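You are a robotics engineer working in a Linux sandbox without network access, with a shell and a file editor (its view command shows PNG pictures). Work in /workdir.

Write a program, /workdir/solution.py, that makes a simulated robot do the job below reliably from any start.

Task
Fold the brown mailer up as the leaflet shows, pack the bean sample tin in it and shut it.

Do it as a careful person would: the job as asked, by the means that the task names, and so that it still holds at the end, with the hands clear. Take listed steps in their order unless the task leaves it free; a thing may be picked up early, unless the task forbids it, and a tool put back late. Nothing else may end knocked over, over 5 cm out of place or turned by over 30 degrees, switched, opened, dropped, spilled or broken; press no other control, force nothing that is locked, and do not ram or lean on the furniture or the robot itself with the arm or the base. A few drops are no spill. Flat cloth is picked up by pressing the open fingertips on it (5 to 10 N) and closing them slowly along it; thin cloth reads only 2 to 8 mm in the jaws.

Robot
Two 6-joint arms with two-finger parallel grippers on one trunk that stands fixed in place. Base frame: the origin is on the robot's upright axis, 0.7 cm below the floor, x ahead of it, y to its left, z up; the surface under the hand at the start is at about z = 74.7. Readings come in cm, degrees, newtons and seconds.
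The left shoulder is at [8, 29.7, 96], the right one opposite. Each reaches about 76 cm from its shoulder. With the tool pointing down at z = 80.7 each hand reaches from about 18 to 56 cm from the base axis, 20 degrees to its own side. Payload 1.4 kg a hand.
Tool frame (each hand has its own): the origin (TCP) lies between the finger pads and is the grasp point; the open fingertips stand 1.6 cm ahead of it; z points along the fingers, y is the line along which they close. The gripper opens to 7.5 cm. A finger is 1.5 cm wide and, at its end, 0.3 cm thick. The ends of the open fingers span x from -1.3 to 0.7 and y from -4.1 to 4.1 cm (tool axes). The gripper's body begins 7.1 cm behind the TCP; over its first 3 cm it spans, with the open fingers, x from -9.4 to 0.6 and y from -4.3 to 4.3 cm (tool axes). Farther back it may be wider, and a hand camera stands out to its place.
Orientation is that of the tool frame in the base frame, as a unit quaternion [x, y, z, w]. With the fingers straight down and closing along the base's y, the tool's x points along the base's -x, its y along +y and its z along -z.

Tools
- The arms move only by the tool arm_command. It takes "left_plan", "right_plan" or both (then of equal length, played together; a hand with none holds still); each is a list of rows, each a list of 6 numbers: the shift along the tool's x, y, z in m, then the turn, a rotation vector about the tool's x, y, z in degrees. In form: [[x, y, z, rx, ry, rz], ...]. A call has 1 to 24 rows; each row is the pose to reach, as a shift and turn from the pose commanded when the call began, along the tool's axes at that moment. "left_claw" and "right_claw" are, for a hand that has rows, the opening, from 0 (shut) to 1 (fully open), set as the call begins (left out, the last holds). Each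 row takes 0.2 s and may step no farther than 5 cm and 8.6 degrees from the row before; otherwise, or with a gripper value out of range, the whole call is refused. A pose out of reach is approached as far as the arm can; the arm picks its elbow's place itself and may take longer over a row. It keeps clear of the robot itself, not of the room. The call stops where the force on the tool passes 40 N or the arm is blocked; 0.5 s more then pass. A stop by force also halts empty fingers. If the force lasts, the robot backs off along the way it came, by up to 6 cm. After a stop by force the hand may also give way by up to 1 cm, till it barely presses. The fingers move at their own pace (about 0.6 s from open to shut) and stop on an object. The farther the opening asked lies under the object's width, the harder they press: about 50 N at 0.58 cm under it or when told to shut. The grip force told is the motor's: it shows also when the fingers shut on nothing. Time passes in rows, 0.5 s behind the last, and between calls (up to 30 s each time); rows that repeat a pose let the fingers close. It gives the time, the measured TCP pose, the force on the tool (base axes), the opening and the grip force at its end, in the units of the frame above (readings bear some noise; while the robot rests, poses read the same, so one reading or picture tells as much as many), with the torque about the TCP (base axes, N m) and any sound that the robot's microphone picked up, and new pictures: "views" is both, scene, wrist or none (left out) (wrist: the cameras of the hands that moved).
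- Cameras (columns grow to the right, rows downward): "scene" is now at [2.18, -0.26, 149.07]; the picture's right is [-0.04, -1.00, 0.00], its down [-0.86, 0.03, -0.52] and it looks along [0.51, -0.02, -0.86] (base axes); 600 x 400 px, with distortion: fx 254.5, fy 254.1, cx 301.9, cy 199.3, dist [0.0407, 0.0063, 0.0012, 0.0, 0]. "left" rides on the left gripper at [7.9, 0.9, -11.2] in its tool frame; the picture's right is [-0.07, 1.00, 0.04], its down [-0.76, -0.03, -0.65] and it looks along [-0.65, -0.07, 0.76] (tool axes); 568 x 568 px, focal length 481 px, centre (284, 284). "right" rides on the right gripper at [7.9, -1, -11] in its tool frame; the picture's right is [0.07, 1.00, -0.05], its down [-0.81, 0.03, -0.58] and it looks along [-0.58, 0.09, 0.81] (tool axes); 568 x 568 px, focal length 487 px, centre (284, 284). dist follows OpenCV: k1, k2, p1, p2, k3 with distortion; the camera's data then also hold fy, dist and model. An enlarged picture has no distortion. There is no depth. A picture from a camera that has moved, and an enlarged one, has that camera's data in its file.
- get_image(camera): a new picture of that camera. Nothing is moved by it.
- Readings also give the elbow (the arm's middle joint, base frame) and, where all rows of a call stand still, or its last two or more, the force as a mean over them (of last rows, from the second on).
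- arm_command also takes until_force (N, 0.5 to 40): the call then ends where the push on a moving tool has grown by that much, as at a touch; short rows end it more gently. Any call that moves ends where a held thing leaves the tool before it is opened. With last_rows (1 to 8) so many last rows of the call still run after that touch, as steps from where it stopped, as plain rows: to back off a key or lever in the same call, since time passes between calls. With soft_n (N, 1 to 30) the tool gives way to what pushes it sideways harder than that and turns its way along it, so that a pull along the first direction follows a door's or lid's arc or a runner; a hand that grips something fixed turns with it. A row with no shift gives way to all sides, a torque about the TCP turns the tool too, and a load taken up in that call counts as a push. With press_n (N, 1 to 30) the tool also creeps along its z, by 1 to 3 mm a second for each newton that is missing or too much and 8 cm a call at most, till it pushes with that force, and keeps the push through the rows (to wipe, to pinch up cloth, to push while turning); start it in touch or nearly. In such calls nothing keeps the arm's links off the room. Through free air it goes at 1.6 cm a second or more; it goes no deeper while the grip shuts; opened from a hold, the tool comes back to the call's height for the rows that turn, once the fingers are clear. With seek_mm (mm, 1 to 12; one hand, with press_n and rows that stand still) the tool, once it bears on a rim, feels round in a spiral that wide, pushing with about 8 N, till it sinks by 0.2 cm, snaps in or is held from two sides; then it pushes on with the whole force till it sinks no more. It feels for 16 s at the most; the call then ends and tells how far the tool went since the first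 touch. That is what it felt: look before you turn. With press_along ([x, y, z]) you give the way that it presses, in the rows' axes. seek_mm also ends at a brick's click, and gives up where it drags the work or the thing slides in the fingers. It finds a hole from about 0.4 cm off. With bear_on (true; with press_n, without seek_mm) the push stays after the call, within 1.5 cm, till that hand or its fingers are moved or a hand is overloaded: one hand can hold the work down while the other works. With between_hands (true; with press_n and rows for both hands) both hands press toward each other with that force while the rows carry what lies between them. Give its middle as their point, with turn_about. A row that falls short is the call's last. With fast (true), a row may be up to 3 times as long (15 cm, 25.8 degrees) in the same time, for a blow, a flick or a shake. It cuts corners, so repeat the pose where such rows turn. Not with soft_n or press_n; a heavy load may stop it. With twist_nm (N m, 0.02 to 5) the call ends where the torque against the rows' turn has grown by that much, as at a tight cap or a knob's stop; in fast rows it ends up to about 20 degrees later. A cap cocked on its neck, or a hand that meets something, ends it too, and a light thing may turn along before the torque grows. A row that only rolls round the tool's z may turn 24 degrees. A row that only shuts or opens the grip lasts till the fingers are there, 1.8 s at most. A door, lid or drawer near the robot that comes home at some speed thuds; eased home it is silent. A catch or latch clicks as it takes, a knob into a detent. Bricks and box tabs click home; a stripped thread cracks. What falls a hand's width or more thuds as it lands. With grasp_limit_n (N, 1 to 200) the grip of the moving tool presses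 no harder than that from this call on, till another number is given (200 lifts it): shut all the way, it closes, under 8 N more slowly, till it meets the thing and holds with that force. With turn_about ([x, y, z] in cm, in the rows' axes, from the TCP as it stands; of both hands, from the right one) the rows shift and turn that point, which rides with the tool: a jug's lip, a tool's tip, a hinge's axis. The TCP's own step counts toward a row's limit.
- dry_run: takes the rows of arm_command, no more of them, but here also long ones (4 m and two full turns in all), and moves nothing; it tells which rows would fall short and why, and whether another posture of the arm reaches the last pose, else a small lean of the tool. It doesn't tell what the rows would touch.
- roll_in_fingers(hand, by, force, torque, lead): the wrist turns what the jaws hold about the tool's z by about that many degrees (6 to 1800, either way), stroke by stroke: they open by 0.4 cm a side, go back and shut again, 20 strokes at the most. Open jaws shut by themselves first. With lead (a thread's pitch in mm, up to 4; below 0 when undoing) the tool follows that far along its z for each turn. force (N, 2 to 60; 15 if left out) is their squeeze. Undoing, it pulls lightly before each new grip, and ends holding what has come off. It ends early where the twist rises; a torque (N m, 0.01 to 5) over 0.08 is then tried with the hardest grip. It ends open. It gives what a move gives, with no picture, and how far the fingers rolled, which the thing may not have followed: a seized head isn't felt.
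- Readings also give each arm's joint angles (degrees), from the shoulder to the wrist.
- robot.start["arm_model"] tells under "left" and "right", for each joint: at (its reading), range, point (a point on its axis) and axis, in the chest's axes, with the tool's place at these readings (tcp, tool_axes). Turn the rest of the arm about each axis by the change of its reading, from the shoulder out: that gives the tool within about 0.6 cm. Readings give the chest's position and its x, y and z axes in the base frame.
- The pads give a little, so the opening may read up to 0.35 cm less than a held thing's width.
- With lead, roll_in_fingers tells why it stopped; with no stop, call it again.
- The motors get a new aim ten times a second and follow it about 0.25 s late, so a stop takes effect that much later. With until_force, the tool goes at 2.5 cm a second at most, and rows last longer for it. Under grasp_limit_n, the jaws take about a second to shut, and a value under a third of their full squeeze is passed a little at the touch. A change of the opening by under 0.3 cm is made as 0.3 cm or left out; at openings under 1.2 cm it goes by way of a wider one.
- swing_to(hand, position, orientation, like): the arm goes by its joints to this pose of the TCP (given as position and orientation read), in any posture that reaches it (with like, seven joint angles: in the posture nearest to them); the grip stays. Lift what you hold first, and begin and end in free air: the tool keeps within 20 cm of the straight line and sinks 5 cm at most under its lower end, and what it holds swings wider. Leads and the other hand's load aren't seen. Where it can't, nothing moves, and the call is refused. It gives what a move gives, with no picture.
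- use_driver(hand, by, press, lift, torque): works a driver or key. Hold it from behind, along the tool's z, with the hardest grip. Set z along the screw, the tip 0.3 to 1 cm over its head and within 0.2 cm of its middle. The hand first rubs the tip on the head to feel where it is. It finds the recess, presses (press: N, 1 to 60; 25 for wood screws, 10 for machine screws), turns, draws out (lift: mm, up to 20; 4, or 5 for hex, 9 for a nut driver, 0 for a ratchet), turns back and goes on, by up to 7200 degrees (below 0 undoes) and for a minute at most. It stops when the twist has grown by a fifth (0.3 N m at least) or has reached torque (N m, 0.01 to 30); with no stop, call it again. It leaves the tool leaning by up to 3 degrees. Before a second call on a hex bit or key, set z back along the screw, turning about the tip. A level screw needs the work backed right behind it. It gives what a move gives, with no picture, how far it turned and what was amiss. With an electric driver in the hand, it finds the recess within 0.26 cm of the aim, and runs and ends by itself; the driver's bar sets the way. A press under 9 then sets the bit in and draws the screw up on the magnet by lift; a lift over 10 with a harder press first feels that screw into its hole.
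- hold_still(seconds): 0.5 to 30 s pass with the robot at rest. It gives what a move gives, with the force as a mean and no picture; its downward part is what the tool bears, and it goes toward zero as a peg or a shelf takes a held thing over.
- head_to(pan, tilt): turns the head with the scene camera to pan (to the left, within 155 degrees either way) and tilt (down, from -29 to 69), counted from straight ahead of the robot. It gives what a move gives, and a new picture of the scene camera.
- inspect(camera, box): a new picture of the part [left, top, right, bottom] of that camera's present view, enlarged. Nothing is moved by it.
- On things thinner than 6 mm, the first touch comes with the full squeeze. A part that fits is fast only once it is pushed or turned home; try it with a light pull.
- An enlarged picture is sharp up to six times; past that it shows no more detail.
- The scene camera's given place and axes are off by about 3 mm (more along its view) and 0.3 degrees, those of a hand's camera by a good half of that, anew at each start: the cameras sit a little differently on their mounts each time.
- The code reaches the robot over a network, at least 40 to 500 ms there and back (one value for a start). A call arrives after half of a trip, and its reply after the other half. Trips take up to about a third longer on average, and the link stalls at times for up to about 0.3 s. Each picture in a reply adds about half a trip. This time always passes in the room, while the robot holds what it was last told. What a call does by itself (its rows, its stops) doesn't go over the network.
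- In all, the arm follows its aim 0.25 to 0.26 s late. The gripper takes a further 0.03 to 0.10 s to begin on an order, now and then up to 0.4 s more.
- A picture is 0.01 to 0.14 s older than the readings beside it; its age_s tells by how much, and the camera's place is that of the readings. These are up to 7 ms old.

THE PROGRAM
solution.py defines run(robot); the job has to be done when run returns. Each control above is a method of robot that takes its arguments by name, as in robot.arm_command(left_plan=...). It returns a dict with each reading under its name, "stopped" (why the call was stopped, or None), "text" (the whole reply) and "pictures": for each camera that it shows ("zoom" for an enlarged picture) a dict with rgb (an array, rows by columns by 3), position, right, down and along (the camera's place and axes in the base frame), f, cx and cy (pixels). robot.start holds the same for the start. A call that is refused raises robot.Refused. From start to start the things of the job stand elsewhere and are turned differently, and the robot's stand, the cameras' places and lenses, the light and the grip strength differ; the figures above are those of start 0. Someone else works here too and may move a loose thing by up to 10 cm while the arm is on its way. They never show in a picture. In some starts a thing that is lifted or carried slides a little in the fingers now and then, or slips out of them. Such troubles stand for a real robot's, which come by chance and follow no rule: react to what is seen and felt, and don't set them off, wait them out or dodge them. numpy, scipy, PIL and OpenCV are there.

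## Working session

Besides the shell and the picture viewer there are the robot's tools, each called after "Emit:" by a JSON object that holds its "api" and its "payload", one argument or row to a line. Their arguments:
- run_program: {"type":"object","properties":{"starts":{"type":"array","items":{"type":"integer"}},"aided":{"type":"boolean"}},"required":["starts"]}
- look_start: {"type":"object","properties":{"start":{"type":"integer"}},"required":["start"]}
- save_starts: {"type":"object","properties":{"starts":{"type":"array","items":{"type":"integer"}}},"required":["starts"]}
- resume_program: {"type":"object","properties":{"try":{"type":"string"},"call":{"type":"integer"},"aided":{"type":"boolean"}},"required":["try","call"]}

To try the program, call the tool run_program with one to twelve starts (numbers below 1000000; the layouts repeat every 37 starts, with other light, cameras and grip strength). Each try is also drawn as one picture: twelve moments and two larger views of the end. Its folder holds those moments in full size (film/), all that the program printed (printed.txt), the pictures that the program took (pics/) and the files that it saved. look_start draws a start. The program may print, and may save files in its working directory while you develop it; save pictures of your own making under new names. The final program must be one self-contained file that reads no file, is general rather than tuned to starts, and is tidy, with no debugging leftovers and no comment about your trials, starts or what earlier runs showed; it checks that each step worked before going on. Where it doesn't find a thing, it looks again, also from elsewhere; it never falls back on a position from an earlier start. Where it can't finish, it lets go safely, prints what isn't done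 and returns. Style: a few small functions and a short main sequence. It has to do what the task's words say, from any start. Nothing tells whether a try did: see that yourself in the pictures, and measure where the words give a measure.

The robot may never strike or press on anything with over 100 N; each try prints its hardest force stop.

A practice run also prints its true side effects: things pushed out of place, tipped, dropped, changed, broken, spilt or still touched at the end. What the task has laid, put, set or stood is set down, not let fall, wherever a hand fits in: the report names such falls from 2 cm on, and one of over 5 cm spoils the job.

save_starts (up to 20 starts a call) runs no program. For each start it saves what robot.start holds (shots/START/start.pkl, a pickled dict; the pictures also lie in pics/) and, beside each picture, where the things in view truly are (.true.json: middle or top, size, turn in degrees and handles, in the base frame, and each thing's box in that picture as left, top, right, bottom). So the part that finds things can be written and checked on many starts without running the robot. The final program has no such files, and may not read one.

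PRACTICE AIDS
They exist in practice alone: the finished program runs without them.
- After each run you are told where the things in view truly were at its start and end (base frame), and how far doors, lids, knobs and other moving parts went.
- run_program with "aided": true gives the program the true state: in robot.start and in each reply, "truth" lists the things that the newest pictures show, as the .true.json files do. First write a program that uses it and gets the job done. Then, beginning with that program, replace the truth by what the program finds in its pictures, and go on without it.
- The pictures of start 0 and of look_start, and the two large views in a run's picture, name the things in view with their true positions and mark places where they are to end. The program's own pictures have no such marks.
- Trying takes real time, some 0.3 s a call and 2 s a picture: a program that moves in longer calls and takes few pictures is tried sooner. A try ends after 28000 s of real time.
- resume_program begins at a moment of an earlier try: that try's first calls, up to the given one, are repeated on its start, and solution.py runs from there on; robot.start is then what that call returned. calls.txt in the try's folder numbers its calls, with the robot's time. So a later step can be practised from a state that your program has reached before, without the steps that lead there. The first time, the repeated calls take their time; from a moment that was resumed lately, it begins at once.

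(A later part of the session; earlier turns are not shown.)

```bash
cd /workdir && wc -l m*.py && cat sub.py && sed -n 100,160p m4_vision.py
```

```text
   150 m1_geom.py
   159 m2_motion.py
   128 m3_model.py
   224 m4_vision.py
   110 m4_wision.py
   175 m5_bench.py
   268 m6_skills.py
   159 m6_tidy.py
   303 m7_steps.py
   130 m8_shut.py
   212 m9_main.py
     8 mo.py
    27 model0.py
    17 mont.py
  2070 total
def sub(f,a,b):
    s=open('/workdir/'+f).read();assert s.count(a)==1,(f,a,s.count(a));open('/workdir/'+f,'w').write(s.replace(a,b))
def cut(f,start,end,new):
    f='/workdir/'+f;s=open(f).read();a=s.index(start);b=s.index(end,a) if end else len(s);open(f,'w').write(s[:a]+new+s[b:])
    plan = np.pad(np.float32(plan), count, mode='edge')
    fits = np.array([cv2.matchTemplate(plan, np.float32(high / high.sum() - low / low.sum()), cv2.TM_CCORR)
                     for high, low in (weights(grid @ turn(yaw * Z)) for yaw in yaws)])
    while True:
        k, row, column = np.unravel_index(fits.argmax(), fits.shape)
        yield fits.max(), *PLAN[row, column, :2], yaws[k]
        fits[:, norm(PLAN - PLAN[row, column]) < reach] = -9


def spot_blank(pic, table):
    """The rough place of the flat blank in a wide picture, or None."""
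    def weights(points):
        return blank_distance(points) < 0, abs(blank_distance(points) - 2) < 2
    plan = np.clip(redness(from_above(pic, table)), -.2, .2)
    match, x, y, yaw = next(matches(plan, weights, 37, range(-225, 135, 5)))
    return [x, y, table, yaw] if match > .13 else None


def spot_tin(pic, table):
    """The likeliest places of the tin in a wide picture, by its pale label between the dark teal ends."""
    def weights(points):
        along, across = abs(points[..., 0]), abs(points[..., 1])
        return (along < 3.3) & (across < 1.8), (abs(along - 5.2) < .9) & (across < 2.4)
    red, green, blue = np.moveaxis(np.log(blur(from_above(pic, table + TIN[2]), .5) + 8), -1, 0)
    teal = (green + blue) / 2 - red
    pale = cv2.morphologyEx(np.minimum(red, blue + .2), cv2.MORPH_TOPHAT, np.ones((15, 15)))
    teal = cv2.morphologyEx(teal, cv2.MORPH_TOPHAT, np.ones((19, 19)))
    found = matches(np.minimum(pale, .6) - np.minimum(teal, .6), weights, 7, range(0, 180, 10))
    return [np.array([x, y, table, yaw]) for match, x, y, yaw in islice(found, 4) if match > .45]


def fit_tin(pic, place):
    """The tin's exact place from the four edges of its label in a close picture, or None."""
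    def colour(points):
        return np.log([sample(channel, project(pic, points)) + 8 for channel in channels])

    def match(yaw):
        points = Mailer([*place[:3], yaw]).world(grid)
        across, along = np.tanh(np.array(np.gradient(blur(colour(points)[0], 1))) / .08)
        ends, sides = cv2.blur(along, (1, 2 * width + 1)), cv2.blur(across, (2 * length + 1, 1))
        edges = blur(sum(s * (np.roll(ends, s * length, 1) + np.roll(sides, s * width, 0)) for s in (1, -1)) / 4, 1)
        return edges.max(), *points.reshape(-1, 3)[edges.argmax(), :2], place[2], yaw
    channels, (width, length) = np.moveaxis(blur(pic['rgb'], 1), -1, 0), (int(5 * side) for side in LABEL)
    grid = np.stack(np.meshgrid(*[np.arange(-70, 71) / 10] * 2, [TIN[2]]), -1)[:, :, 0]
    share, *found = max(map(match, place[3] + np.arange(-15, 16)))
    ends = Mailer(found).world(np.array([[5, 0, TIN[2]], [-5, 0, TIN[2]]]))
    red, _, blue = np.percentile(colour(Mailer(found).world(grid[50:91, 50:91])), 80, (1, 2))[:, None] - colour(ends)
    print('  fit_tin %.2f %.2f' % (share, np.minimum(blue, red - blue).max()))
    return np.array(found) if share > .55 and np.minimum(blue, red - blue).max() > .3 else None


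def map_table(pic, mailer):
    """The table's front and right edges (inward normals and offsets), and balls that fence off the leaflet."""
    red = redness(from_above(pic, mailer.place[2]))
    distance = blank_distance(mailer.local(PLAN))
    table, card = np.percentile(red[abs(distance - 4) < 2], 40), np.median(red[distance < -1])
    green = cv2.morphologyEx(np.uint8(red < .75 * table + .25 * card), cv2.MORPH_OPEN, np.ones((7, 7)))
    _, labels = cv2.connectedComponents(green | np.uint8(distance < 2))
    top = (labels == np.median(labels[distance < 0])) & (green > 0)
    points = PLAN[top]
```

```bash
cd /workdir && cat m8_shut.py
```

```text
# ---------------------------------------------------------------- the tin

def tin_grip(bench, place):
    """The ease with which the right hand can take the tin at this place, its lean, and its pose."""
    things = np.vstack([bench.fence, bench.mailer.balls()])

    def option(tilt, lean, flip):
        pose = Pose(place[:3] + (1 + abs(tilt) / 40) * Z, turn((place[3] + flip) * Z) @ turn(tilt * U) @ axes(slant(lean), U))
        margin = min(bench.right.angles_for(each)[1] for each in (backed(pose), pose, shifted(pose, 6 * Z)))
        return min(margin / 8, ball_gap(bench.right.balls(pose, 7.5), things) / 1.5), lean, pose
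    return first_good((option(*each) for each in product((0, 8, -8, 15, -15), (15, 8, 22, 30), (0, 180))), lambda found: found[0])


def take_tin(bench, arm, take):
    def sight(pose):
        bench.travel(arm, pose, 7.5)
        return fit_tin(bench.look_from(arm), bench.tin)
    seen = sight(backed(take))
    if seen is None:
        seen = first_found(map(sight, viewpoints(bench, arm, 2, [bench.mailer.local(bench.tin[:3])])))
        bench.travel(arm, backed(take))
    print('  tin', bench.tin, seen)
    if seen is None or norm(seen[:2] - bench.tin[:2]) > .9 or abs(sin(seen[3] - bench.tin[3])) > .15:
        raise Failed('the tin is not where it was')
    take = shifted(take, (seen - bench.tin)[:3] * .7)
    if not (bench.move({arm: [take]}, 1.) and bench.move({arm: [take] * 8}, gap=0, grasp_limit_n=45)
            and abs(arm.gap - TIN[1]) < .5):
        raise Failed('the tin is not in the fingers')
    balls, bench.tin = tin_balls(bench.tin), None
    arm.load = np.column_stack([(balls[:, :3] - take.p) @ take.R, balls[:, 3]])
    if not bench.move({arm: [shifted(take, 6 * Z)]}, 1.):
        raise Failed('the tin slipped')


def pack_tin(bench):
    arm, (ease, lean, take) = bench.right, tin_grip(bench, bench.tin)
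    if ease < .7:
        return slide_tin(bench, lambda place: min(tin_grip(bench, place + [1, y, 0, 0])[0] for y in (-1, 1)))
    put = Pose(np.array([-1, 0, 1.6]), turn(7 * U) @ axes(slant(lean), U))
    take_tin(bench, arm, take)
    reach(bench, arm, shifted(put, 8 * Z - V), None)
    stroke(bench, arm, [shifted(put, .7 * Z)])
    stroke(bench, arm, [shifted(put, NIL, -4 * Z)], .3)
    note(bench, 'put %.2f' % arm.gap, arm)
    arm.load = NOTHING
    stroke(bench, arm, [put] * 4, gap=6.3)
    stroke(bench, arm, [shifted(put, 8 * Z - V)], 1.5)


# ---------------------------------------------------------------- shutting

def fold_wing(bench, arm):
    s = -arm.side
    plan = plan_sweep(bench, arm, arm.name + ' wing', (13.9 * s, 18.6, 0), overfold(bench, arm.name + ' wing', 166), 90, 3.5, give={'lid': 3.5})
    hold(bench, bench.other(arm), [(u * s, -.5, CARD + TIN[2]) for u in (-2, -4)], plan.way, 20,
         bench.mailer.swept(plan.name, 166))
    sweep(bench, arm, plan)


def hold_ridge(bench, arm):
    bear_down(bench, arm, tip((-10.15 * arm.side, 1.5, WALL + CARD), slant(-31 * arm.side, 10), -V, -25 * Z))
    bench.held = 'ridge'
    note(bench, 'ridge', arm)


def fold_tuck(bench, arm):
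    """Pinch the tuck flap by its end and roll it forward."""
    def pinching(lean, lid, tuck):
        state = mailer.bent('lid', lid).bent('tuck', tuck)
        return Pose(state.folded('tuck', np.array([6.8 * s, 28.7, CARD / 2])), turn((lid + tuck) * U) @ axes(slant(lean * s), s * U),
                    -np.interp(tuck - rest[1], [0, 20], [0, 2.4]) * state.ways('lid')[1])

    def rolling(ahead, lean):
        way = [pinching(lean, *angles) for angles in np.linspace((rest[0] + ahead, rest[1]), (-10, 98), 8)]
        end = pinching(lean, -5, 52)
        return [backed(way[0], 5), *way, backed(end, 0), backed(end, 6)]
    mailer, s = bench.mailer, -arm.side
    rest = mailer.folds['lid'], mailer.folds['tuck']
    near, *way, end, away = first_good(starmap(rolling, product((0, 5), (70, 76, 64, 82, 58))), lambda way: leeway(bench, arm, way))
    reach(bench, arm, near, 5)
    stroke(bench, arm, way[:1])
    pinch(bench, arm, way[0], CARD)
    stroke(bench, arm, way[1:] + way[-1:])
    note(bench, 'top', arm)
    mailer.folds.update(lid=-3, tuck=settled(98))
    stroke(bench, arm, [end])
    stroke(bench, arm, [end], gap=3)
    stroke(bench, arm, [away], 1.5)


def lower_lid(bench, arm):
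    sweep(bench, arm, plan_sweep(bench, arm, 'lid', (-2 * arm.side, 26.9, 0), 60, 26, 3.2, 'tuck', {'tuck': .5}, (-4 * arm.side, 27.3, 0)))


def tuck_in(bench, arm):
    """With one finger push the tuck flap in behind the front wall, and with the other bring the lid down."""
    def closing(lean):
        def hand(front):
            return axes(slant(lean * s, front), s * U)
        way = [pushing(mailer.bent('lid', lid), 'tuck', tuck, (-3 * s, 30.2, -.1), hand(30), push, -drag)
               for lid, tuck, push, drag in path]
        way += [Pose(np.array([-3 * s, v, z]), hand(front), push * V - down * Z) for v, z, front, push, down in
                ((-5.9, 7, 18, 1.5, 3), (-6.4, 7, 7, -.5, 4), (-7.6, 6.6, 0, 0, 6), (-7.6, 6.6, 0, 0, 11))]
        return [shifted(pose, 2.5 * pose.R[:, 1] * np.sign(pose.R[1, 1]), pose.force) for pose in way]
    mailer, s = bench.mailer, -arm.side
    rest, tuck = mailer.folds['lid'], min(66, mailer.folds['tuck'])
    path = [(rest - 14, tuck - 8, 0, 0), (rest, tuck, 0, 0), (rest / 2 + 25, tuck + 10, 1.4, 0), (49, 78, 2.7, -.3), (50, 95, 4, 0),
            (51, 103, 4.5, .6), (53, 108, 4.6, 1), (58, 109, 4.6, 1.2), (63, 109, 4.5, 1.4), (68, 107, 4, 1.4)]
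    way = first_good(map(closing, (18, 26, 34, 42)), lambda way: leeway(bench, arm, way))
    reach(bench, arm, way[0], 5)
    stroke(bench, arm, way[1:2], .6)
    follow(bench, arm, way[2:-4], V + Z)
    push_through(bench, arm, way[-4:], 1.6)
    mailer.folds.update(lid=90, tuck=90)
    withdraw(bench, arm, 4 * Z)


def press_lid(bench, arm):
    def pressing(out, front):
        R = axes(slant(-out * arm.side, front), -V)
        return [pushing(bench.mailer, 'lid', angle, (0, 23, 0), R, force) for angle, force in ((rest - 16, 0), (rest, 0), (90, 16))]
    rest = bench.mailer.folds['lid']
    way = first_good(starmap(pressing, product((5, 15), (10, 20))), lambda way: leeway(bench, arm, way))
    reach(bench, arm, way[0])
    stroke(bench, arm, way[1:], .5)
    note(bench, 'pressed', arm)
    bench.mailer.folds.update(lid=90, tuck=90)
    withdraw(bench, arm, 4 * Z)
```

```bash
cd /workdir && cat m6_skills.py m6_tidy.py
```

```text
# ---------------------------------------------------------------- handling card

def tip(point, z, x=-V, force=NIL):
    return Pose(np.array(point, float), axes(z, x), np.array(force, float))


def slant(right, front=0):
    """The way the fingers point when the hand leans so far to the right and to the front."""
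    return unit([-sin(right) * cos(front), sin(front), -cos(right) * cos(front)])


def shifted(pose, by, force=NIL):
    return Pose(pose.p + by, pose.R, np.array(force, float))


def backed(pose, by=7):
    return shifted(pose, -by * pose.R[:, 2])


def reach(bench, arm, pose, gap=0):
    bench.travel(arm, bench.mailer.hand(pose), gap)


def bracing(grip, pose):
    """The holding hand's pose that takes up half of the other hand's sideways push."""
    return grip._replace(force=grip.force - .55 * pose.force * (U + V))


def stroke(bench, arm, poses, step=1., **options):
    """Lead a hand through poses that are given in the mailer's axes."""
    ways = {arm: poses}
    if bench.grip is not None:
        ways[bench.other(arm)] = [bench.grip if bench.held == 'ears' else bracing(bench.grip, pose) for pose in poses]
    if not bench.move({arm: list(map(bench.mailer.hand, way)) for arm, way in ways.items()}, step, **options):
        raise Failed(f'the {arm.name} hand was stopped')


def withdraw(bench, arm, *shifts):
    """Stop pushing, and go by these shifts along the mailer's axes."""
    now = Pose(bench.mailer.local(arm.pose().p), turn(-bench.mailer.place[3] * Z) @ arm.pose().R)
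    stroke(bench, arm, [shifted(now, by) for by in np.cumsum([NIL, *shifts], 0)], 1.5)


def pinch(bench, arm, pose, thickness):
    stroke(bench, arm, [pose] * 5, gap=0, grasp_limit_n=200)
    note(bench, 'pinched %.2f' % arm.gap, arm)
    if not .7 * thickness - .11 < arm.gap < thickness + .3:
        raise Failed(f'the card is not in the {arm.name} fingers')


def first_good(options, ease):
    """The first of these options whose ease reaches 1, or else the best one."""
    tried = []
    for option in options:
        tried.append((ease(option), option))
        if tried[-1][0] >= 1:
            break
    return max(tried, key=lambda pair: pair[0])[1]


def leeway(bench, arm, way):
    """How freely the arm can be led through these poses: 1 is ample, 0 is at a limit."""
    things, way = np.vstack([bench.fence, bench.other(arm).body()]), list(map(bench.mailer.hand, way))
    return min(min(arm.angles_for(pose)[1] / 9, inverse(arm.side, *command[:2])[1] / 7, mount_gap(arm.balls(command)) / 1.5,
                   ball_gap(arm.balls(command), things) / 1.5) for pose, command in zip(way, arm.commands(way)))


HOLD_LEANS = (15, 10), (15, 25), (15, -10), (22, 0), (30, 10), (30, 25), (30, -10), (36, -3), (15, 40), (45, 10), (45, -10), (42, 25)


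def blunt(R):
    """Whether shut fingers so turned press with both tips; with one tip under the other they pick up thin sheets."""
    return abs(R[2, 1]) < .53


def hold(bench, arm, spots, way, force, swept=NOTHING):
    """Press the card down at one of these spots, clear of the other hand's way."""
    other, hand = bench.other(arm), bench.mailer.hand
    hardest = max(way, key=lambda pose: norm(pose.force[:2]))
    way = list(map(hand, way))
    passing = np.vstack([other.balls(pose, 2) for pose in (way + other.commands(way))[::-1 - len(way) // 6]]) + [0, 0, 0, 1]
    things = np.vstack([bench.things(), swept, passing])

    def ease(grip):
        commands = arm.commands([hand(grip), hand(bracing(grip, hardest))])
        margin = min(arm.angles_for(hand(grip))[1], *(inverse(arm.side, *c[:2])[1] for c in commands)) / 4 - 1
        if margin < 0 or bench.inland(hand(grip).p) < 1.5 or max(norm(c.p - hand(grip).p) for c in commands) > 13.5:
            return -9
        balls = np.vstack([arm.balls(c) for c in commands])
        room = min(1, margin, bench.room(arm, hand(grip), things, True), ball_gap(balls, passing), mount_gap(balls))
        return room - 4 * (1 + grip.force[2] / force)
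    hands = [axes(slant(-arm.side * right, front), turn(roll * Z) @ -V) for (right, front), roll in
             product(HOLD_LEANS, (0, 30, -30, 60, -60, 90, -90))]
    grip = first_good((Pose(np.array((*spot, CARD)[:3]), R, -force * share * Z)
                       for share, R, spot in product((1, .85, .72, .6), filter(blunt, hands), spots)), ease)
    print('  hold', grip.p[:2], grip.R[:, 2], grip.R[:, 0], round(grip.force[2]), round(ease(grip), 1))
    if ease(grip) < -4:
        raise Failed(f'the {arm.name} hand finds no hold')
    bear_down(bench, arm, grip)


def bear_down(bench, arm, grip):
    reach(bench, arm, shifted(grip, 2.5 * Z))
    stroke(bench, arm, [shifted(grip, NIL), grip])
    bench.holder, bench.grip = arm, grip


def let_go(bench, upright=False):
    arm, grip, held = bench.holder, bench.grip, bench.held
    bench.holder = bench.grip = bench.held = None
    if held == 'front':
        bench.mailer.folds['front'] = 90 if upright else 48
        grip = front_grip(arm, max(60, bench.mailer.folds['front']))
    if held in ('front', 'side'):
        stroke(bench, arm, [shifted(grip, NIL, -6 * Z)])
        stroke(bench, arm, [shifted(grip, NIL)], gap=4)
    withdraw(bench, arm, -5.5 * (held in ('front', 'side')) * grip.R[:, 2], 3 * Z)


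Edge = namedtuple('Edge', 'panel spot R push bend')


def prying(mailer, edge, angle, extra=0):
    bend = edge.bend * min(1, angle / 18) + extra
    return pushing(mailer, edge.panel, angle, (*edge.spot, 0), edge.R, bend, edge.push)


def pry(bench, arm, edge, top):
    """Butt the fingertips against a panel's free edge and carry it up by friction. Gives the angle reached."""
    mailer, out = bench.mailer, PANELS[edge.panel].out
    start = prying(mailer, edge, 0)
    seat = Z if bench.inland(mailer.world(start.p)) > 0 else Z / 8
    reach(bench, arm, shifted(start, 1.8 * out + 3 * Z))
    stroke(bench, arm, [shifted(start, off * out, -down * seat - inward * out) for off, down, inward in
                        ((1.2, 0, 0), (1.2, 4, 0), (.1, 4, 7), (.1, 8, 3), (.1, 6, edge.push), (0, 0, edge.push))], .7)
    reached, extra = -9, 1
    while extra < 8:
        finger = mailer.local(arm.pose().p)
        angle = mailer.angle_of(edge.panel, finger)
        miss = (finger - prying(mailer, edge, angle).p) @ out
        print('%.0f' % angle, end=' ')
        if abs(miss) > 1.5:
            break
        reached, extra = angle, extra + .5 * (angle < reached + 1)
        if reached > top:
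            break
        stroke(bench, arm, [prying(mailer, edge, max(angle, 0) + 4, extra)], .15)
    withdraw(bench, arm, (3 + 6 * (1 - cos(min(reached, 90)))) * out)
    note(bench, 'pried')
    return reached


def pushing(mailer, name, angle, point, R, force, inward=0):
    """The pose that pushes on this point of a panel when that is folded so far."""
    mailer = mailer.bent(name, angle)
    along, up = mailer.ways(name)
    return Pose(mailer.folded(name, np.array(point, float)), R, force * up - inward * along)


def touching(mailer, name, spot, R, force=0):
    """The pose at which the shut fingers, with their tips over this spot of a panel's face, just touch it."""
    frame = mailer.folded(name, np.array([spot, NIL, U, V, -Z if spot[2] else Z]))
    point, ways = frame[0], frame[2:] - frame[1]
    balls = SHUT_HAND[:, :3] @ (ways @ R).T + (*spot[:2], 0)
    aside = (balls[:, :2] @ RIMS[name][:, :2].T + RIMS[name][:, 2]).max(1, initial=0)
    over = aside < SHUT_HAND[:, 3]
    off = max(balls[over, 2] + np.sqrt(SHUT_HAND[over, 3] ** 2 - aside[over] ** 2))
    return Pose(point - off * ways[2], R, force * ways[2]), off


def cheapest_path(costs, steps):
    """One choice from each row of costs, such that they are least together with the steps between them."""
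    total, links = costs[0], []
    for row in costs[1:]:
        links.append((total + steps).argmin(1))
        total = (total + steps).min(1) + row
    path = [total.argmin()]
    for link in links[::-1]:
        path.insert(0, link[path[0]])
    return path


def plan_fold(bench, arm, name, spots, states, doors):
    """Hands' orientations for pushing on these spots of a panel through these states of the mailer.

    They keep clear of all else, and in the states numbered by doors the hand can be drawn back."""
    hands = np.array([axes(slant(-arm.side * out, front), -V + Z) @ turn(roll * Z) for out, front, roll in
                      product(range(-15, 76, 15), range(-15, 61, 15), range(-120, 121, 20))])

    def strain(pose, things, least):
        margin = arm.angles_for(pose)[1]
        return 99 if margin < least else max(0, 12 + least - margin) / 5 + 2 * max(0, 2 - bench.room(arm, pose, things, True))

    def cost(k, R, things):
        pose, off = touching(states[k], name, spots[k], R)
        found = 99 if off > 5 or pose.p[2] < .2 else off + strain(bench.mailer.hand(pose), things, 6)
        return found + (k in doors and found < 99 and strain(bench.mailer.hand(backed(pose)), things, 1))
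    costs, fixed = [], np.vstack([bench.fence, tin_balls(bench.tin), bench.other(arm).body()])
    for k, state in enumerate(states):
        things = np.vstack([fixed, state.balls(set(PANELS) - set(family(name)))])
        costs.append([cost(k, R, things) for R in hands])
    path = cheapest_path(np.array(costs), 4 * np.expm1(3 - np.einsum('aij,bij->ab', hands, hands)))
    print('  plan', name, np.array([row[k] for row, k in zip(costs, path)]), [(k // 78 * 15 - 15, k // 13 % 6 * 15 - 15, k % 13 * 20 - 120) for k in map(int, path[::len(path) // 2 - 1 or 1])])
    if max(row[k] for row, k in zip(costs, path)) > 15:
        raise Failed(f'the {arm.name} hand has no room at the {name}')
    return hands[path]


Sweep = namedtuple('Sweep', 'name way out rest')


def plan_sweep(bench, arm, name, spot, top, rest, force, by=None, give=None, start=None):
    """Plan to fold a crease to the top angle by a spot of its panel, or of the one named, while another gives way.

    With start, the fingers begin on that spot and slide over to the other."""
    mailer, now, start, by = bench.mailer, bench.mailer.folds[name], np.array(start or spot, float), by or name
    way, radius = np.sign(top - now), (start - PANELS[name].hinge) @ PANELS[name].out
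    angles = np.linspace(now - way * (1.5 + 70 / radius), top, int(abs(top - now) / 14) + 3)
    spots = start + np.clip(way * (angles - now - 10) / 55, 0, 1)[:, None] * (spot - start)
    forces = force * np.clip(way * (angles - now) / (12 + .8 * max(0, now)), 0, 1)
    states = [mailer.bent(name, angle) for angle in angles]
    for (state, spot, force), (kin, stiffness) in product(zip(states, spots, forces), (give or {}).items()):
        lever = state.folded(by, spot) - state.folded(kin, PANELS[kin].hinge)
        state.folds[kin] += np.cross(lever, force * state.ways(by)[1]) @ np.cross(*state.ways(kin)) / stiffness
    out = max(0, np.argmin(abs(angles - rest)) - 1)
    hands = plan_fold(bench, arm, by, spots, states, (0, out))
    return Sweep(name, [touching(state, by, *push)[0] for state, *push in zip(states, spots, hands, forces)], out, rest)


def sweep(bench, arm, plan):
    """Push a panel as planned, let it spring back to its rest, and draw the fingers off it."""
    name, way, out, rest = plan
    reach(bench, arm, backed(way[0]))
    stroke(bench, arm, way[:1], 1.5)
    follow(bench, arm, way[1:] + way[-1:])
    note(bench, 'top', arm)
    bench.mailer.folds[name] = rest
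    stroke(bench, arm, eased(way[:out:-1]) + [backed(way[out], 0), backed(way[out])], 1.5)


def eased(way):
    return [pose._replace(force=pose.force / 2) for pose in way]


def follow(bench, arm, way, watched=U + V + Z, until=lambda finger: False):
    """Go through poses one by one, and push harder or softer wherever the fingers trail or run ahead."""
    extra = NIL
    for pose in way:
        arm.goal = arm.pose()._replace(force=arm.goal.force)
        stroke(bench, arm, [shifted(pose, NIL, pose.force + extra)], .7)
        finger = bench.mailer.local(arm.pose().p)
        miss = (pose.p - finger) * watched
        extra = np.clip(extra + .9 * np.clip(miss, -1.2, 1.2), -3.5, 3.5)
        trace(bench, arm, extra)
        if until(finger):
            return
        if norm(miss) > 2.8:
            raise Failed(f'the {arm.name} hand strayed from its way')


def push_through(bench, arm, way, slack):
    """Go slowly through poses at which the fingers bear on the card, and see that they get to each."""
    for pose in way:
        stroke(bench, arm, [pose], .35)
        note(bench, 'push', arm)
        if norm(bench.mailer.local(arm.pose().p) - pose.p) > slack:
            raise Failed(f'the {arm.name} fingers slid off the card')


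# ---------------------------------------------------------------- making room

BEST_STATION = np.array([41, 2, TABLE_GUESS, -90])
RIGHT_HAND_ROOM = np.array([[28, -2, 2, 7], [33, -2, 2, 7], [22, 19, 2, 4.5]])
DRAG_SPOTS = [*product(['base'], (0, 7, -7), [0]), *product(['back'], (0, 7, -7), [9.5]), *product(['lid'], (0, 7, -7), [19]),
              ('left outer', -14, 0), ('left inner', -21, 0), ('right outer', 14, 0), ('right inner', 21, 0)]


def ridge(arm):
    return np.array([-10.5 * arm.side, 0, WALL + CARD])


def placed(mailer, balls):
    return np.column_stack([mailer.world(balls[:, :3]), balls[:, 3]])


def choose_station(bench):
    """Where the blank should lie: on the table, in reach of both arms, and with room beside the leaflet."""
    def cost(place):
        mailer = Mailer(place)
        inland = bench.inland(mailer.world(np.array([[12, 0, 0], [9, -5, 0], [-18, -10, 0]])))
        lacks = [2.5 - ball_gap(mailer.footprint(), bench.fence), 3 - min(inland)]
        return np.sum(np.clip(lacks, 0, None) ** 2) + np.sum(((mailer.place - BEST_STATION) / [2, 7, 1, 5]) ** 2)
    return np.array(min(product((40, 41, 42), range(-7, 17), [bench.mailer.place[2]], (-93, -90, -88)), key=cost))


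def slide_path(start, goal, clearance):
    """Places along the table from start to goal, by a detour if the straight way has too little clearance."""
    def path(shift, share):
        via = (start + goal) / 2 + [*shift, 0, share * (goal[3] - start[3])]
        return np.vstack([np.linspace(start, via, 6)[:-1], np.linspace(via, goal, 6)])
    wanted = min(1.5, clearance(start), clearance(goal)) - .5
    return first_good((path(*option) for option in product(sorted(product(range(-12, 13, 4), repeat=2), key=norm), (0, .4, -.4))),
                      lambda places: min(map(clearance, places)) - wanted + 1)


def blank_path(bench, things):
    return slide_path(bench.mailer.place, bench.station,
                      lambda place: min(ball_gap(Mailer(place).footprint(), things), bench.inland(place[:3]) - 9))


def sliding(places, spot, R, force):
    """The poses of a fingertip that bears on a spot of a thing and slides it through these places."""
    points = np.array([Mailer(place).world(np.array(spot)) for place in places])
    pulls = [NIL, *(.42 * step / max(norm(step), .02) for step in np.diff(points, axis=0))]
    return ([Pose(points[0] + 3 * Z, R), Pose(points[0], R)] + [Pose(p, R, force * (pull - Z)) for p, pull in zip(points, pulls)]
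            + [Pose(points[-1], R, -force * Z), Pose(points[-1], R), Pose(points[-1] + 3 * Z, R)])


def way_ease(bench, arm, way, scenes):
    """How freely the arm goes along a sliding way; scenes are the things around at its successive places."""
    def ease(pose, command, things):
        things = things[things[:, 2] + things[:, 3] > pose.p[2] + 1]
        return min(arm.angles_for(pose)[1] / 10, bench.room(arm, pose, things, True) / 2.5, bench.inland(pose.p) / 2,
                   mount_gap(arm.balls(command)) / 1.5)
    poses = way[2:-3:2]
    return min(map(ease, poses, arm.commands(poses), scenes[::2]))


def slide(bench, ways):
    """Go along sliding ways, and at their ends pull harder till the fingers have got there."""
    def go(parts):
        if not bench.move(parts, 1.):
            raise Failed('a hand was stopped while it slid something')
    for arm, way in ways.items():
        bench.travel(arm, way[0], 0)
    go({arm: way[1:3] for arm, way in ways.items()})
    if any(abs(arm.pose().p - way[2].p)[2] > 1.4 for arm, way in ways.items()):
        raise Failed('the fingers did not land on what they were to slide')
    ends = {arm: shifted(way[-4], arm.pose().p - way[2].p, way[-4].force) for arm, way in ways.items()}
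    go({arm: way[3:-3] for arm, way in ways.items()})
    for _ in range(6):
        misses = {arm: np.clip(end.p - arm.pose().p, -1, 1) * (U + V) for arm, end in ends.items()}
        if max(map(norm, misses.values())) < .25:
            break
        go({arm: [arm.goal._replace(force=arm.goal.force + 1.3 * miss)] for arm, miss in misses.items()})
    go({arm: [shifted(pose, (arm.pose().p - pose.p) * (U + V), pose.force) for pose in way[-3:]] for arm, way in ways.items()})


def drag_mailer(bench):
    """Press both hands on level parts of the mailer and slide it a part of its way to the station."""
    places = blank_path(bench, np.vstack([bench.fence, tin_balls(bench.tin)]))
    places = places[abs(places[:, 3] - places[0, 3]) < 42]
    spots = [bench.mailer.folded(name, np.array([u, v, CARD])) for name, u, v in DRAG_SPOTS]
    spots = [spot for spot in spots if spot[2] < 1] + [ridge(arm) for arm in bench.arms if arm.name + ' top' in bench.locked]
    scenes = [np.vstack([bench.fence, Mailer(place, bench.mailer.folds).balls()]) for place in places]

    def ways(arm):
        def ease(way):
            return min(1, way_ease(bench, arm, way, scenes))
        hands = [axes(turn(-90 * Z) @ slant(-20 * arm.side, front), turn(roll * Z) @ -U)
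                 for roll, front in product((0, 70, -70), (15, 0, 30))]
        found = [first_good((sliding(places, spot, R, 12) for R in filter(blunt, hands)), ease) for spot in spots]
        return [(way, ease(way)) for way in found]

    def merit(pair):
        (left, a), (right, b) = pair
        gap = min(ball_gap(bench.left.balls(left[k]), bench.right.balls(right[k])) for k in (0, -1))
        return (30 * min(a, b, gap / 9) - abs(norm(left[1].p - right[1].p) - 22)
                - norm(bench.mailer.local((left[1].p + right[1].p) / 2) - 5 * V) / 2)
    (left, _), (right, _) = max(product(*map(ways, bench.arms)), key=merit)
    print('  drag', places[-1], bench.mailer.local(left[1].p), bench.mailer.local(right[1].p))
    slide(bench, {bench.left: left, bench.right: right})
    bench.mailer.place = places[-1].copy()
    bench.park(*bench.arms)


def pulling(places, out, lean):
    """Ways on which a fingertip's side bears on the tin and draws it through these places."""
    R = axes(sin(lean) * out - cos(lean) * Z, -out)
    return [sliding(places, TIN[2] * Z, R @ turn(roll * Z), 6) for roll in (80, -80, 60, -60)]


def shoving(places, out, lean):
    """The way on which the fingers' straight edges shove the tin from the first of these places to the last."""
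    ahead = unit(places[-1, :3] - places[0, :3])
    rear = abs(ahead @ turn(places[0, 3] * Z)) @ TIN / 2
    start, end = places[[0, -1], :3] - np.outer([rear + 2, TIN[1] / 2], ahead) + 1.9 * Z + lean / 50 * out
    R = axes(sin(lean) * out - cos(lean) * Z, ahead)
    return [Pose(p, R) for p in (start + 5 * Z, start, *np.linspace(start, end, 5), end, end - ahead, end - ahead + 5 * Z)]


def slide_tin(bench, fitness):
    """Pull or shove the tin, as far as one arm can, towards a place whose fitness is 1."""
    def clearance(place, nudge=2.5):
        return min(ball_gap(tin_balls(place), card) + nudge, bench.inland(place[:3]) - 5)

    def slippery(option):
        _, way, gap = option
        return not gap and way[0].R[2, 2] > -cos(50)

    def ways():
        for count, lean, arm in product((11, 8, 6, 4), (15, 30, 45, 58), bench.arms[::-1]):
            out, shift = unit((places[count // 3, :3] - shoulder(arm.side)) * (U + V)), (places[count - 1] - places[0])[:3]
            if norm(shift) < 3:
                break
            if max(unit(np.diff(places[:count, :3], axis=0)) @ out) < -.5:
                yield from ((arm, way, 0) for way in pulling(places[:count], out, lean))
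            elif norm(shift) < 16 or count == 4:
                for share in 1, .5, 0:
                    aslant = unit(out - share * (out @ unit(shift)) * unit(shift))
                    yield arm, shoving(places[:count], aslant, lean), min(5, 2.1 / sin(lean))
    card = np.vstack([bench.mailer.footprint(), bench.fence])
    goals = [np.array([x, y, *bench.tin[2:]]) for x, y in product(range(30, 76, 2), range(-44, 6, 2))]
    goals = [goal for goal in goals if clearance(goal, 0) > 1 and norm(goal - bench.tin) > 3]
    goals.sort(key=lambda goal: abs(norm(goal[:2] - shoulder(-1)[:2]) - 42) + norm(goal - bench.tin) / 3)
    places = slide_path(bench.tin, first_good(goals, fitness), clearance)
    scenes = [np.vstack([bench.fence, bench.mailer.balls()])] * len(places)
    arm, way, gap = first_good(sorted(ways(), key=slippery), lambda option: way_ease(bench, *option[:2], scenes))
    print('  slide', arm.name, round(gap, 1), bench.tin, way[1].p, way[-2].p, places[-1, :2], way[0].R[2], round(way_ease(bench, arm, way, scenes), 1), round(min(map(clearance, places)), 1))
    if gap:
        bench.travel(arm, way[0], gap)
        bench.move({arm: way[1:]}, 1.)
    else:
        slide(bench, {arm: way})
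    bench.tin[:2] = way[-1].p[:2]
    bench.park(arm)
```

```bash
cd /workdir && cat m5_bench.py m9_main.py
```

```text
# ---------------------------------------------------------------- the bench

PARKED = np.array([-60, -15, 95, 72, 90, 0])


class Bench(Rig):
    """The robot with all that it knows of the table, the leaflet, the mailer and the tin."""

    def __init__(self, robot):
        super().__init__(robot)
        self.mailer = Mailer([0, 0, TABLE_GUESS, 0])
        self.tin = self.station = self.edge = self.wide = self.palette = self.holder = self.grip = self.held = None
        self.fence, self.locked, self.tops, self.last_folds = NOTHING, set(), {}, dict(self.mailer.folds)
        self.random = np.random.default_rng(0)

    def inland(self, points):
        """How far points lie from the table's edge."""
        return (points @ self.edge[0] - self.edge[1]).min(-1)

    def things(self):
        return np.vstack([self.fence, tin_balls(self.tin), self.mailer.balls()])

    def other(self, arm):
        return self.left if arm is self.right else self.right

    def near_and_far(self):
        """The arm on whose side the mailer lies, and the other."""
        return self.arms if self.mailer.local(shoulder(0))[0] > 0 else self.arms[::-1]

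    def room(self, arm, pose, things, touching=False):
        """The least distance of the arm from these things, the robot's mount and the table."""
        balls = arm.balls(pose)
        _, _, z, r = balls.T
        return min(ball_gap(balls, things), mount_gap(balls), (z - r)[r > 1.2 * touching].min() - self.mailer.place[2])

    def route(self, arm, goal):
        """A way through free air, even in the joints, with detours as far as they are needed."""
        other = self.other(arm)
        things = np.vstack([self.things(), other.body() + [0, 0, 0, 2]])
        ends = np.array([arm.link_angles(), arm.angles_for(goal)[0]])
        least = min(2, *(arm.angles_for(pose)[1] for pose in (arm.pose(), goal))) - 2
        rooms = [min(3, self.room(arm, pose, things) - .3) for pose in (arm.pose(), goal)]
        for attempt in range(600 * (arm.angles_for(goal)[1] > -2)):
            detour = self.random.normal(size=(2, 6)) * [1, 1, 1, 1, .6, 1] + [0, -1, 0, 0, 0, 0]
            knots = np.linspace(*ends, 4) + np.pad(detour, ((1, 1), (0, 0))) * min(attempt / 5, 25)
            knots[1:3] = np.clip(knots[1:3], JOINT_LOW + [8, 55, 40, 8, 8, 8], JOINT_HIGH - 8)
            way = [arm.corrected(q, arm.errors) for a, b in zip(knots, knots[1:])
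                   for q in np.linspace(a, b, int(max(abs(b - a) / [3, 3, 3, 5, 5, 6])) + 2)[1:]]
            if all(arm.angles_for(pose)[1] > least and self.room(arm, pose, things) >
                   min(3, *(r + norm(pose.p - end.p) / 6 for r, end in zip(rooms, (way[0], goal)))) for pose in way):
                return way
        raise Failed(f'the {arm.name} hand finds no free way')

    def travel(self, arm, goal, gap=None, **options):
        arm.contact = NIL
        if gap is not None and abs(gap - arm.gap) > .3:
            self.move({arm: [arm.goal]}, gap=gap)
        if not self.move({arm: self.route(arm, goal)}, step=4.4, **options):
            raise Failed(f'the {arm.name} hand was stopped on its way')

    def park(self, *arms):
        for arm in arms:
            home = arm.corrected(PARKED, arm.errors)
            if arm.unsure and inverse(arm.side, *arm.read[:2])[1] < 5 or self.reply[arm.name + '_joint angles'][3] < ELBOW_BEND:
                print('  UNSTICK', arm.name, arm.q)
                self.swing(arm, next(q for q, margin in map(arm.angles_for, self.route(arm, home)) if margin > 10))
            if max(abs(arm.q - PARKED)) > 6:
                self.travel(arm, home)
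            if arm.unsure or max(abs(arm.lag())) > 4:
                print('  SWING', arm.name, arm.lag())
                self.swing(arm, PARKED)

    def look_wide(self, pan=12, tilt=56):
        self.wide = self.take(self.robot.head_to(pan=pan, tilt=tilt))['pictures']['scene']
        return self.wide

    def look_close(self, point, width):
        half = np.array([width / 2, width / 3]) * self.wide['f'] / ((point - self.wide['position']) @ self.wide['along'])
        middle = np.clip(project(self.wide, point), half, [600, 400] - half)
        box = np.r_[middle - half, middle + half].astype(int).tolist()
        self.seen = self.robot.inspect(camera='scene', box=box)
        return self.seen['pictures']['zoom']

    def look_from(self, arm):
        return true_picture(arm, self.robot.get_image(camera=arm.name)['pictures'][arm.name])


GAZES = (12, 56), (-15, 56), (35, 58), (10, 45)
BLANK_CORNERS = [(s * u, v, 0) for u, v in ((17, -8), (17, 8), (12, 14), (10, 25)) for s in (1, -1)]


def find_blank(bench, height_spread=.001):
    for gaze in GAZES:
        place = spot_blank(bench.look_wide(*gaze), bench.mailer.place[2])
        if place is not None:
            pic = bench.look_close(Mailer(place).world(6 * V), 80)
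            place, support = fit_blank(pic, place, height_spread)
            if support > 120:
                bench.mailer, bench.palette = Mailer(place), learn_palette(pic, Mailer(place))
                return
    raise Failed('the flat mailer was not found')


def survey(bench):
    """Find the blank, the table's edge, the leaflet and the tin."""
    bench.move({arm: [Pose(*forward(arm.side, q)[:2]) for q in np.linspace(arm.q, [arm.q[0], *PARKED[1:]], 4)]
                for arm in bench.arms}, step=4)
    bench.park(*bench.arms)
    find_blank(bench, 1.5)
    bench.edge, bench.fence = map_table(bench.wide, bench.mailer)
    find_tin(bench)


def first_found(places):
    return next((place for place in places if place is not None), None)


def find_tin(bench):
    """Look for the tin from the head; then from the right hand, where it last was and behind the mailer."""
    def views():
        for gaze in GAZES[:2]:
            for place in spot_tin(bench.look_wide(*gaze), table):
                yield bench.look_close(place[:3] + TIN[2] * Z, 34), place
        for count, spots in (3, [last]), (5, [(22, 4, 0), (19, 15, 0), (15, 26, 0), (4, 22, 0)]):
            for pose in viewpoints(bench, bench.right, count, spots):
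                bench.travel(bench.right, pose, 7.5)
                pic = bench.look_from(bench.right)
                yield from product([pic], spot_tin(pic, table))
    last = NIL if bench.tin is None else bench.mailer.local(bench.tin[:3])
    table, bench.tin = bench.mailer.place[2], None
    bench.tin = first_found(starmap(fit_tin, views()))
    bench.park(bench.right)
    if bench.tin is None:
        raise Failed('the tin was not found')


def find_both(bench):
    find_blank(bench)
    find_tin(bench)


def viewpoints(bench, arm, count, spots):
    """Poses, as unlike each other as can be, from which the hand's camera sees these spots in the mailer's axes."""
    things, found = bench.things(), []
    for _ in range(1500):
        lean, tilt, roll, distance = bench.random.uniform([-5, -10, -110, 25], [35, 50, 110, 32])
        R = turn(-lean * V) @ turn(-arm.side * tilt * U) @ axes(-Z, -U) @ turn(roll * Z)
        spot = bench.mailer.world(bench.random.choice(spots))
        pose = Pose(spot - R @ ([7.9, 0, -12.7] + distance * unit([-.4, 0, 1])), R)
        q, margin = arm.angles_for(pose)
        if margin > 10 and bench.inland(spot) > 5 and spot[0] > 26 and bench.room(arm, pose, things) > 4.5:
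            found.append((q / [15, 20, 25, 25, 20, 50], pose))
    middle = sum(q for q, _ in found) / max(len(found), 1)
    chosen = sorted(found, key=lambda view: norm(view[0] - middle))[:1]
    while len(chosen) < min(count, len(found)):
        chosen.append(max(found, key=lambda view: min(norm(view[0] - q) for q, _ in chosen)))
    return [pose for _, pose in chosen[:1] + sorted(chosen[1:], key=lambda view: view[0][5])]


def calibrate(bench, arm, count):
    """Learn how the arm truly stands at its readings, from its camera's pictures of the flat blank."""
    rests, views, mailer = [], [], bench.mailer
    for pose in viewpoints(bench, arm, count, BLANK_CORNERS):
        bench.travel(arm, pose)
        bench.take(bench.robot.hold_still(seconds=.5))
        rests.append((arm.q, arm.lag()))
        views.append(take_view(arm, mailer, bench.robot.get_image(camera=arm.name)['pictures'][arm.name]))
    bench.park(arm)
    arm.learn_friction(rests)
    find_blank(bench)
    print('  calibrated', arm.name, bench.mailer.place - mailer.place)
    if max(abs(bench.mailer.place - mailer.place)) > .4:
        raise Failed('the blank has moved')
    arm.good_views = fit_arm(arm, views)


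# ---------------------------------------------------------------- the job

def look(bench):
    """Take the free hands out of the way and see how the mailer stands."""
    bench.park(*(arm for arm in bench.arms if arm is not bench.holder))
    if bench.holder and not (bench.held and norm(bench.mailer.world(bench.grip.p) - bench.holder.pose().p) < 3):
        let_go(bench)
        bench.park(*bench.arms)
    loose = [name for name in NAMES[1:] if name not in bench.locked]
    arms = np.vstack([arm.balls(arm.pose()) for arm in bench.arms])
    for gaze in GAZES:
        guess, pic = bench.mailer, bench.look_close(bench.mailer.world(7 * V), 62)
        score = likeness(pic, bench.palette, arms)
        found = checked(bench, pic, fit_mailer(score, guess, bench.last_folds, loose), score)
        if score(found) < 150:
            bench.look_wide(*gaze)
            continue
        bench.mailer, bench.last_folds = found, dict(found.folds)
        if norm(found.place[:2] - guess.place[:2]) < 2.5:
            return
    raise Failed('the mailer was not found')


def back_off(bench, arm):
    """Set down the tin if the hand has it, open the fingers unless they are shut, and draw them out."""
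    if len(arm.load) and abs(arm.gap - TIN[1]) < .5:
        bench.move({arm: [shifted(arm.pose(), (bench.mailer.place[2] - arm.pose().p[2]) * Z)]}, .5, until_force=10)
    arm.load, pose = NOTHING, arm.pose()
    bench.move({arm: [pose] * 3}, gap=max(5, arm.gap + 1) * (arm.gap > .1))
    bench.move({arm: [shifted(pose, up * Z - 7 * pose.R[:, 2]) for up in (0, 3)]}, 1.5)


def recover(bench):
    """Let go of everything, and take both hands away."""
    for _ in range(3):
        try:
            for arm in sorted(bench.arms, key=lambda arm: arm is bench.holder):
                if arm is bench.holder:
                    let_go(bench)
                elif len(arm.load) or .1 < arm.gap < 1.2 or bench.room(arm, arm.pose(), bench.things()) < 3:
                    back_off(bench, arm)
            bench.park(*bench.arms)
            return
        except (Failed, bench.robot.Refused) as trouble:
            print('While letting go:', trouble)


def ensure(bench, aim, done, step, tries=3, check=look, needed=True):
    """Do a step and check it, again and again till its aim is reached."""
    for _ in range(tries):
        if done():
            return
        begin(bench, aim)
        try:
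            step()
            check(bench)
        except (Failed, bench.robot.Refused) as trouble:
            print(f'Trying to {aim}: {trouble}')
            recover(bench)
            check(bench)
    if needed and not done():
        raise Failed(f'could not {aim}')


def bring_mailer(bench, place, slack, **options):
    """Drag the mailer towards its station till it is within the slack of this place."""
    ensure(bench, 'turn the mailer to face the robot', lambda: all(abs(bench.mailer.place - place) < slack),
           lambda: drag_mailer(bench), needed=False, **options)


def straighten(bench):
    if not bench.held:
        bring_mailer(bench, np.clip(BEST_STATION, bench.station - 1, bench.station + 1), (2, 3, 9, 5.5), tries=2)


def fold(bench, name, low, step, *args, high=125, held=None, unless=lambda: False, **options):
    def attempt():
        if held:
            holding(bench, *held)
        straighten(bench)
        step(bench, *args)
    ensure(bench, f'fold the {name}', lambda: unless() or low < bench.mailer.folds[name] < high, attempt, **options)


def clear_station(bench):
    """Get the tin out of the way of the blank and of the hands."""
    def aside(place):
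        return ball_gap(tin_balls(place), keep_out)
    there = Mailer(bench.station)
    keep_out = np.vstack([*(Mailer(place).footprint()[::2] for place in blank_path(bench, bench.fence)[2:]),
                          there.footprint() + [0, 0, 0, 1.5], placed(there, RIGHT_HAND_ROOM)])
    print('station', bench.station, 'blank', bench.mailer.place, 'tin', bench.tin, 'edge %.0f %.0f' % (atan(*bench.edge[0][1::-1, 0]), bench.edge[1][0]))
    ensure(bench, 'slide the tin aside', lambda: aside(bench.tin) > -.5, lambda: slide_tin(bench, aside), 10, find_both)


def calibrate_arms(bench, count):
    for arm in bench.arms:
        ensure(bench, f'calibrate the {arm.name} arm', lambda: arm.good_views > count / 2, lambda: calibrate(bench, arm, count),
               check=lambda bench: None)


def make_room(bench):
    survey(bench)
    calibrate_arms(bench, 5)
    bench.station = choose_station(bench)
    clear_station(bench)
    bring_mailer(bench, bench.station, (.8, 1.2, 9, 2.2), tries=6, check=find_blank)
    find_blank(bench, 1.5)
    calibrate_arms(bench, 11)


def raise_walls(bench):
    def attempt():
        straighten(bench)
        fold(bench, 'left front ear', 22, lift_ear, unless=lambda: bench.mailer.folds['front'] > 14, tries=4)
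        fold(bench, 'front', 25, lift_front)
        fold(bench, 'back', 22, crease_back, *bench.near_and_far(), tries=1, needed=False)
        fold(bench, 'back', 22, lay_base, tries=1)
        straighten(bench)
        raise_back(bench)
    ensure(bench, 'raise the front and back wall', lambda: bench.mailer.folds['back'] > 58, attempt, 4)


def holding(bench, arm, what):
    """See to it that this hand holds the front wall, the ears or the finished side."""
    def take():
        if what == 'ears':
            holding(bench, bench.right, 'front')
        elif bench.holder:
            let_go(bench)
            look(bench)
        straighten(bench)
        {'front': pinch_front, 'ears': hold_ears, 'side': pinch_side, 'ridge': hold_ridge}[what](bench, arm)
    ensure(bench, f'hold the {what}', lambda: (bench.holder, bench.held) == (arm, what), take, 2)


def lock_side(bench, arm, held):
    holding(bench, bench.other(arm), held)
    begin(bench, 'roll')
    folds, (outer, strip, inner) = bench.mailer.folds, family(arm.name + ' outer')
    bend = folds[strip] + folds[inner]
    if bend < 42:
        crease_top(bench, arm)
        roll_side(bench, arm)
    elif bend + folds[outer] < 235:
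        folds.update({strip: 52, inner: bend - 52})
        roll_side(bench, arm)
    else:
        reach(bench, arm, shifted(astride(arm), 7 * Z - 3 * V), 4.4)
        stroke(bench, arm, [astride(arm)])
    squeeze_side(bench, arm)
    let_go(bench)


def fold_right_side(bench):
    left, right = bench.arms
    for arm in right, left:
        for wall in 'back', 'front':
            fold(bench, f'{arm.name} {wall} ear', 70, fold_ear, arm, wall, held=(bench.other(arm), 'front'))
        fold(bench, 'right outer', 32, raise_side, right, held=(left, 'front'))
    fold(bench, 'lid', -30, lean_lid, high=-4, held=(left, 'ears'))
    lock_side(bench, right, 'ears')


def fold_left_side(bench):
    left, right = bench.arms
    for wall in 'back', 'front':
        fold(bench, f'left {wall} ear', 70, fold_ear, left, wall, held=(right, 'side'))
    fold(bench, 'left outer', 32, raise_side, left, held=(right, 'side'))
    lock_side(bench, left, 'side')


def fold_sides(bench):
    ensure(bench, 'lock the right wall', lambda: 'right top' in bench.locked, lambda: fold_right_side(bench))
    ensure(bench, 'lock the left wall', lambda: 'left top' in bench.locked, lambda: fold_left_side(bench))


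def pack(bench):
    def check(bench):
        look(bench)
        find_tin(bench)
    find_tin(bench)
    ensure(bench, 'pack the tin', lambda: norm(bench.mailer.local(bench.tin[:3])) < 5, lambda: pack_tin(bench), 10, check)
    bench.packed, bench.tin = bench.mailer.local(bench.tin[:3]), None


def shut(bench):
    for arm in bench.arms[::-1]:
        fold(bench, arm.name + ' wing', 80, fold_wing, arm)
    holder, arm = bench.near_and_far()
    fold(bench, 'tuck', 25, fold_tuck, arm, held=(holder, 'ridge'))
    fold(bench, 'lid', 15, lower_lid, arm, held=(holder, 'ridge'))
    fold(bench, 'lid', 68, tuck_in, arm, held=(holder, 'ridge'))
    recover(bench)
    bench.mailer.folds['lid'] = 80
    fold(bench, 'lid', 86, press_lid, holder)


def run(robot):
    bench = Bench(robot)
    todo = {'laying out the blank': make_room, 'raising the long walls': raise_walls, 'locking the side walls': fold_sides,
            'packing the tin': pack, 'shutting the lid': shut}
    try:
        for stage in list(todo):
            todo[stage](bench)
            del todo[stage]
        print('The tin is packed and the mailer is shut.')
    except (Failed, robot.Refused) as trouble:
        recover(bench)
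        print(f'Not done ({trouble}): {", ".join(todo)}.')
```

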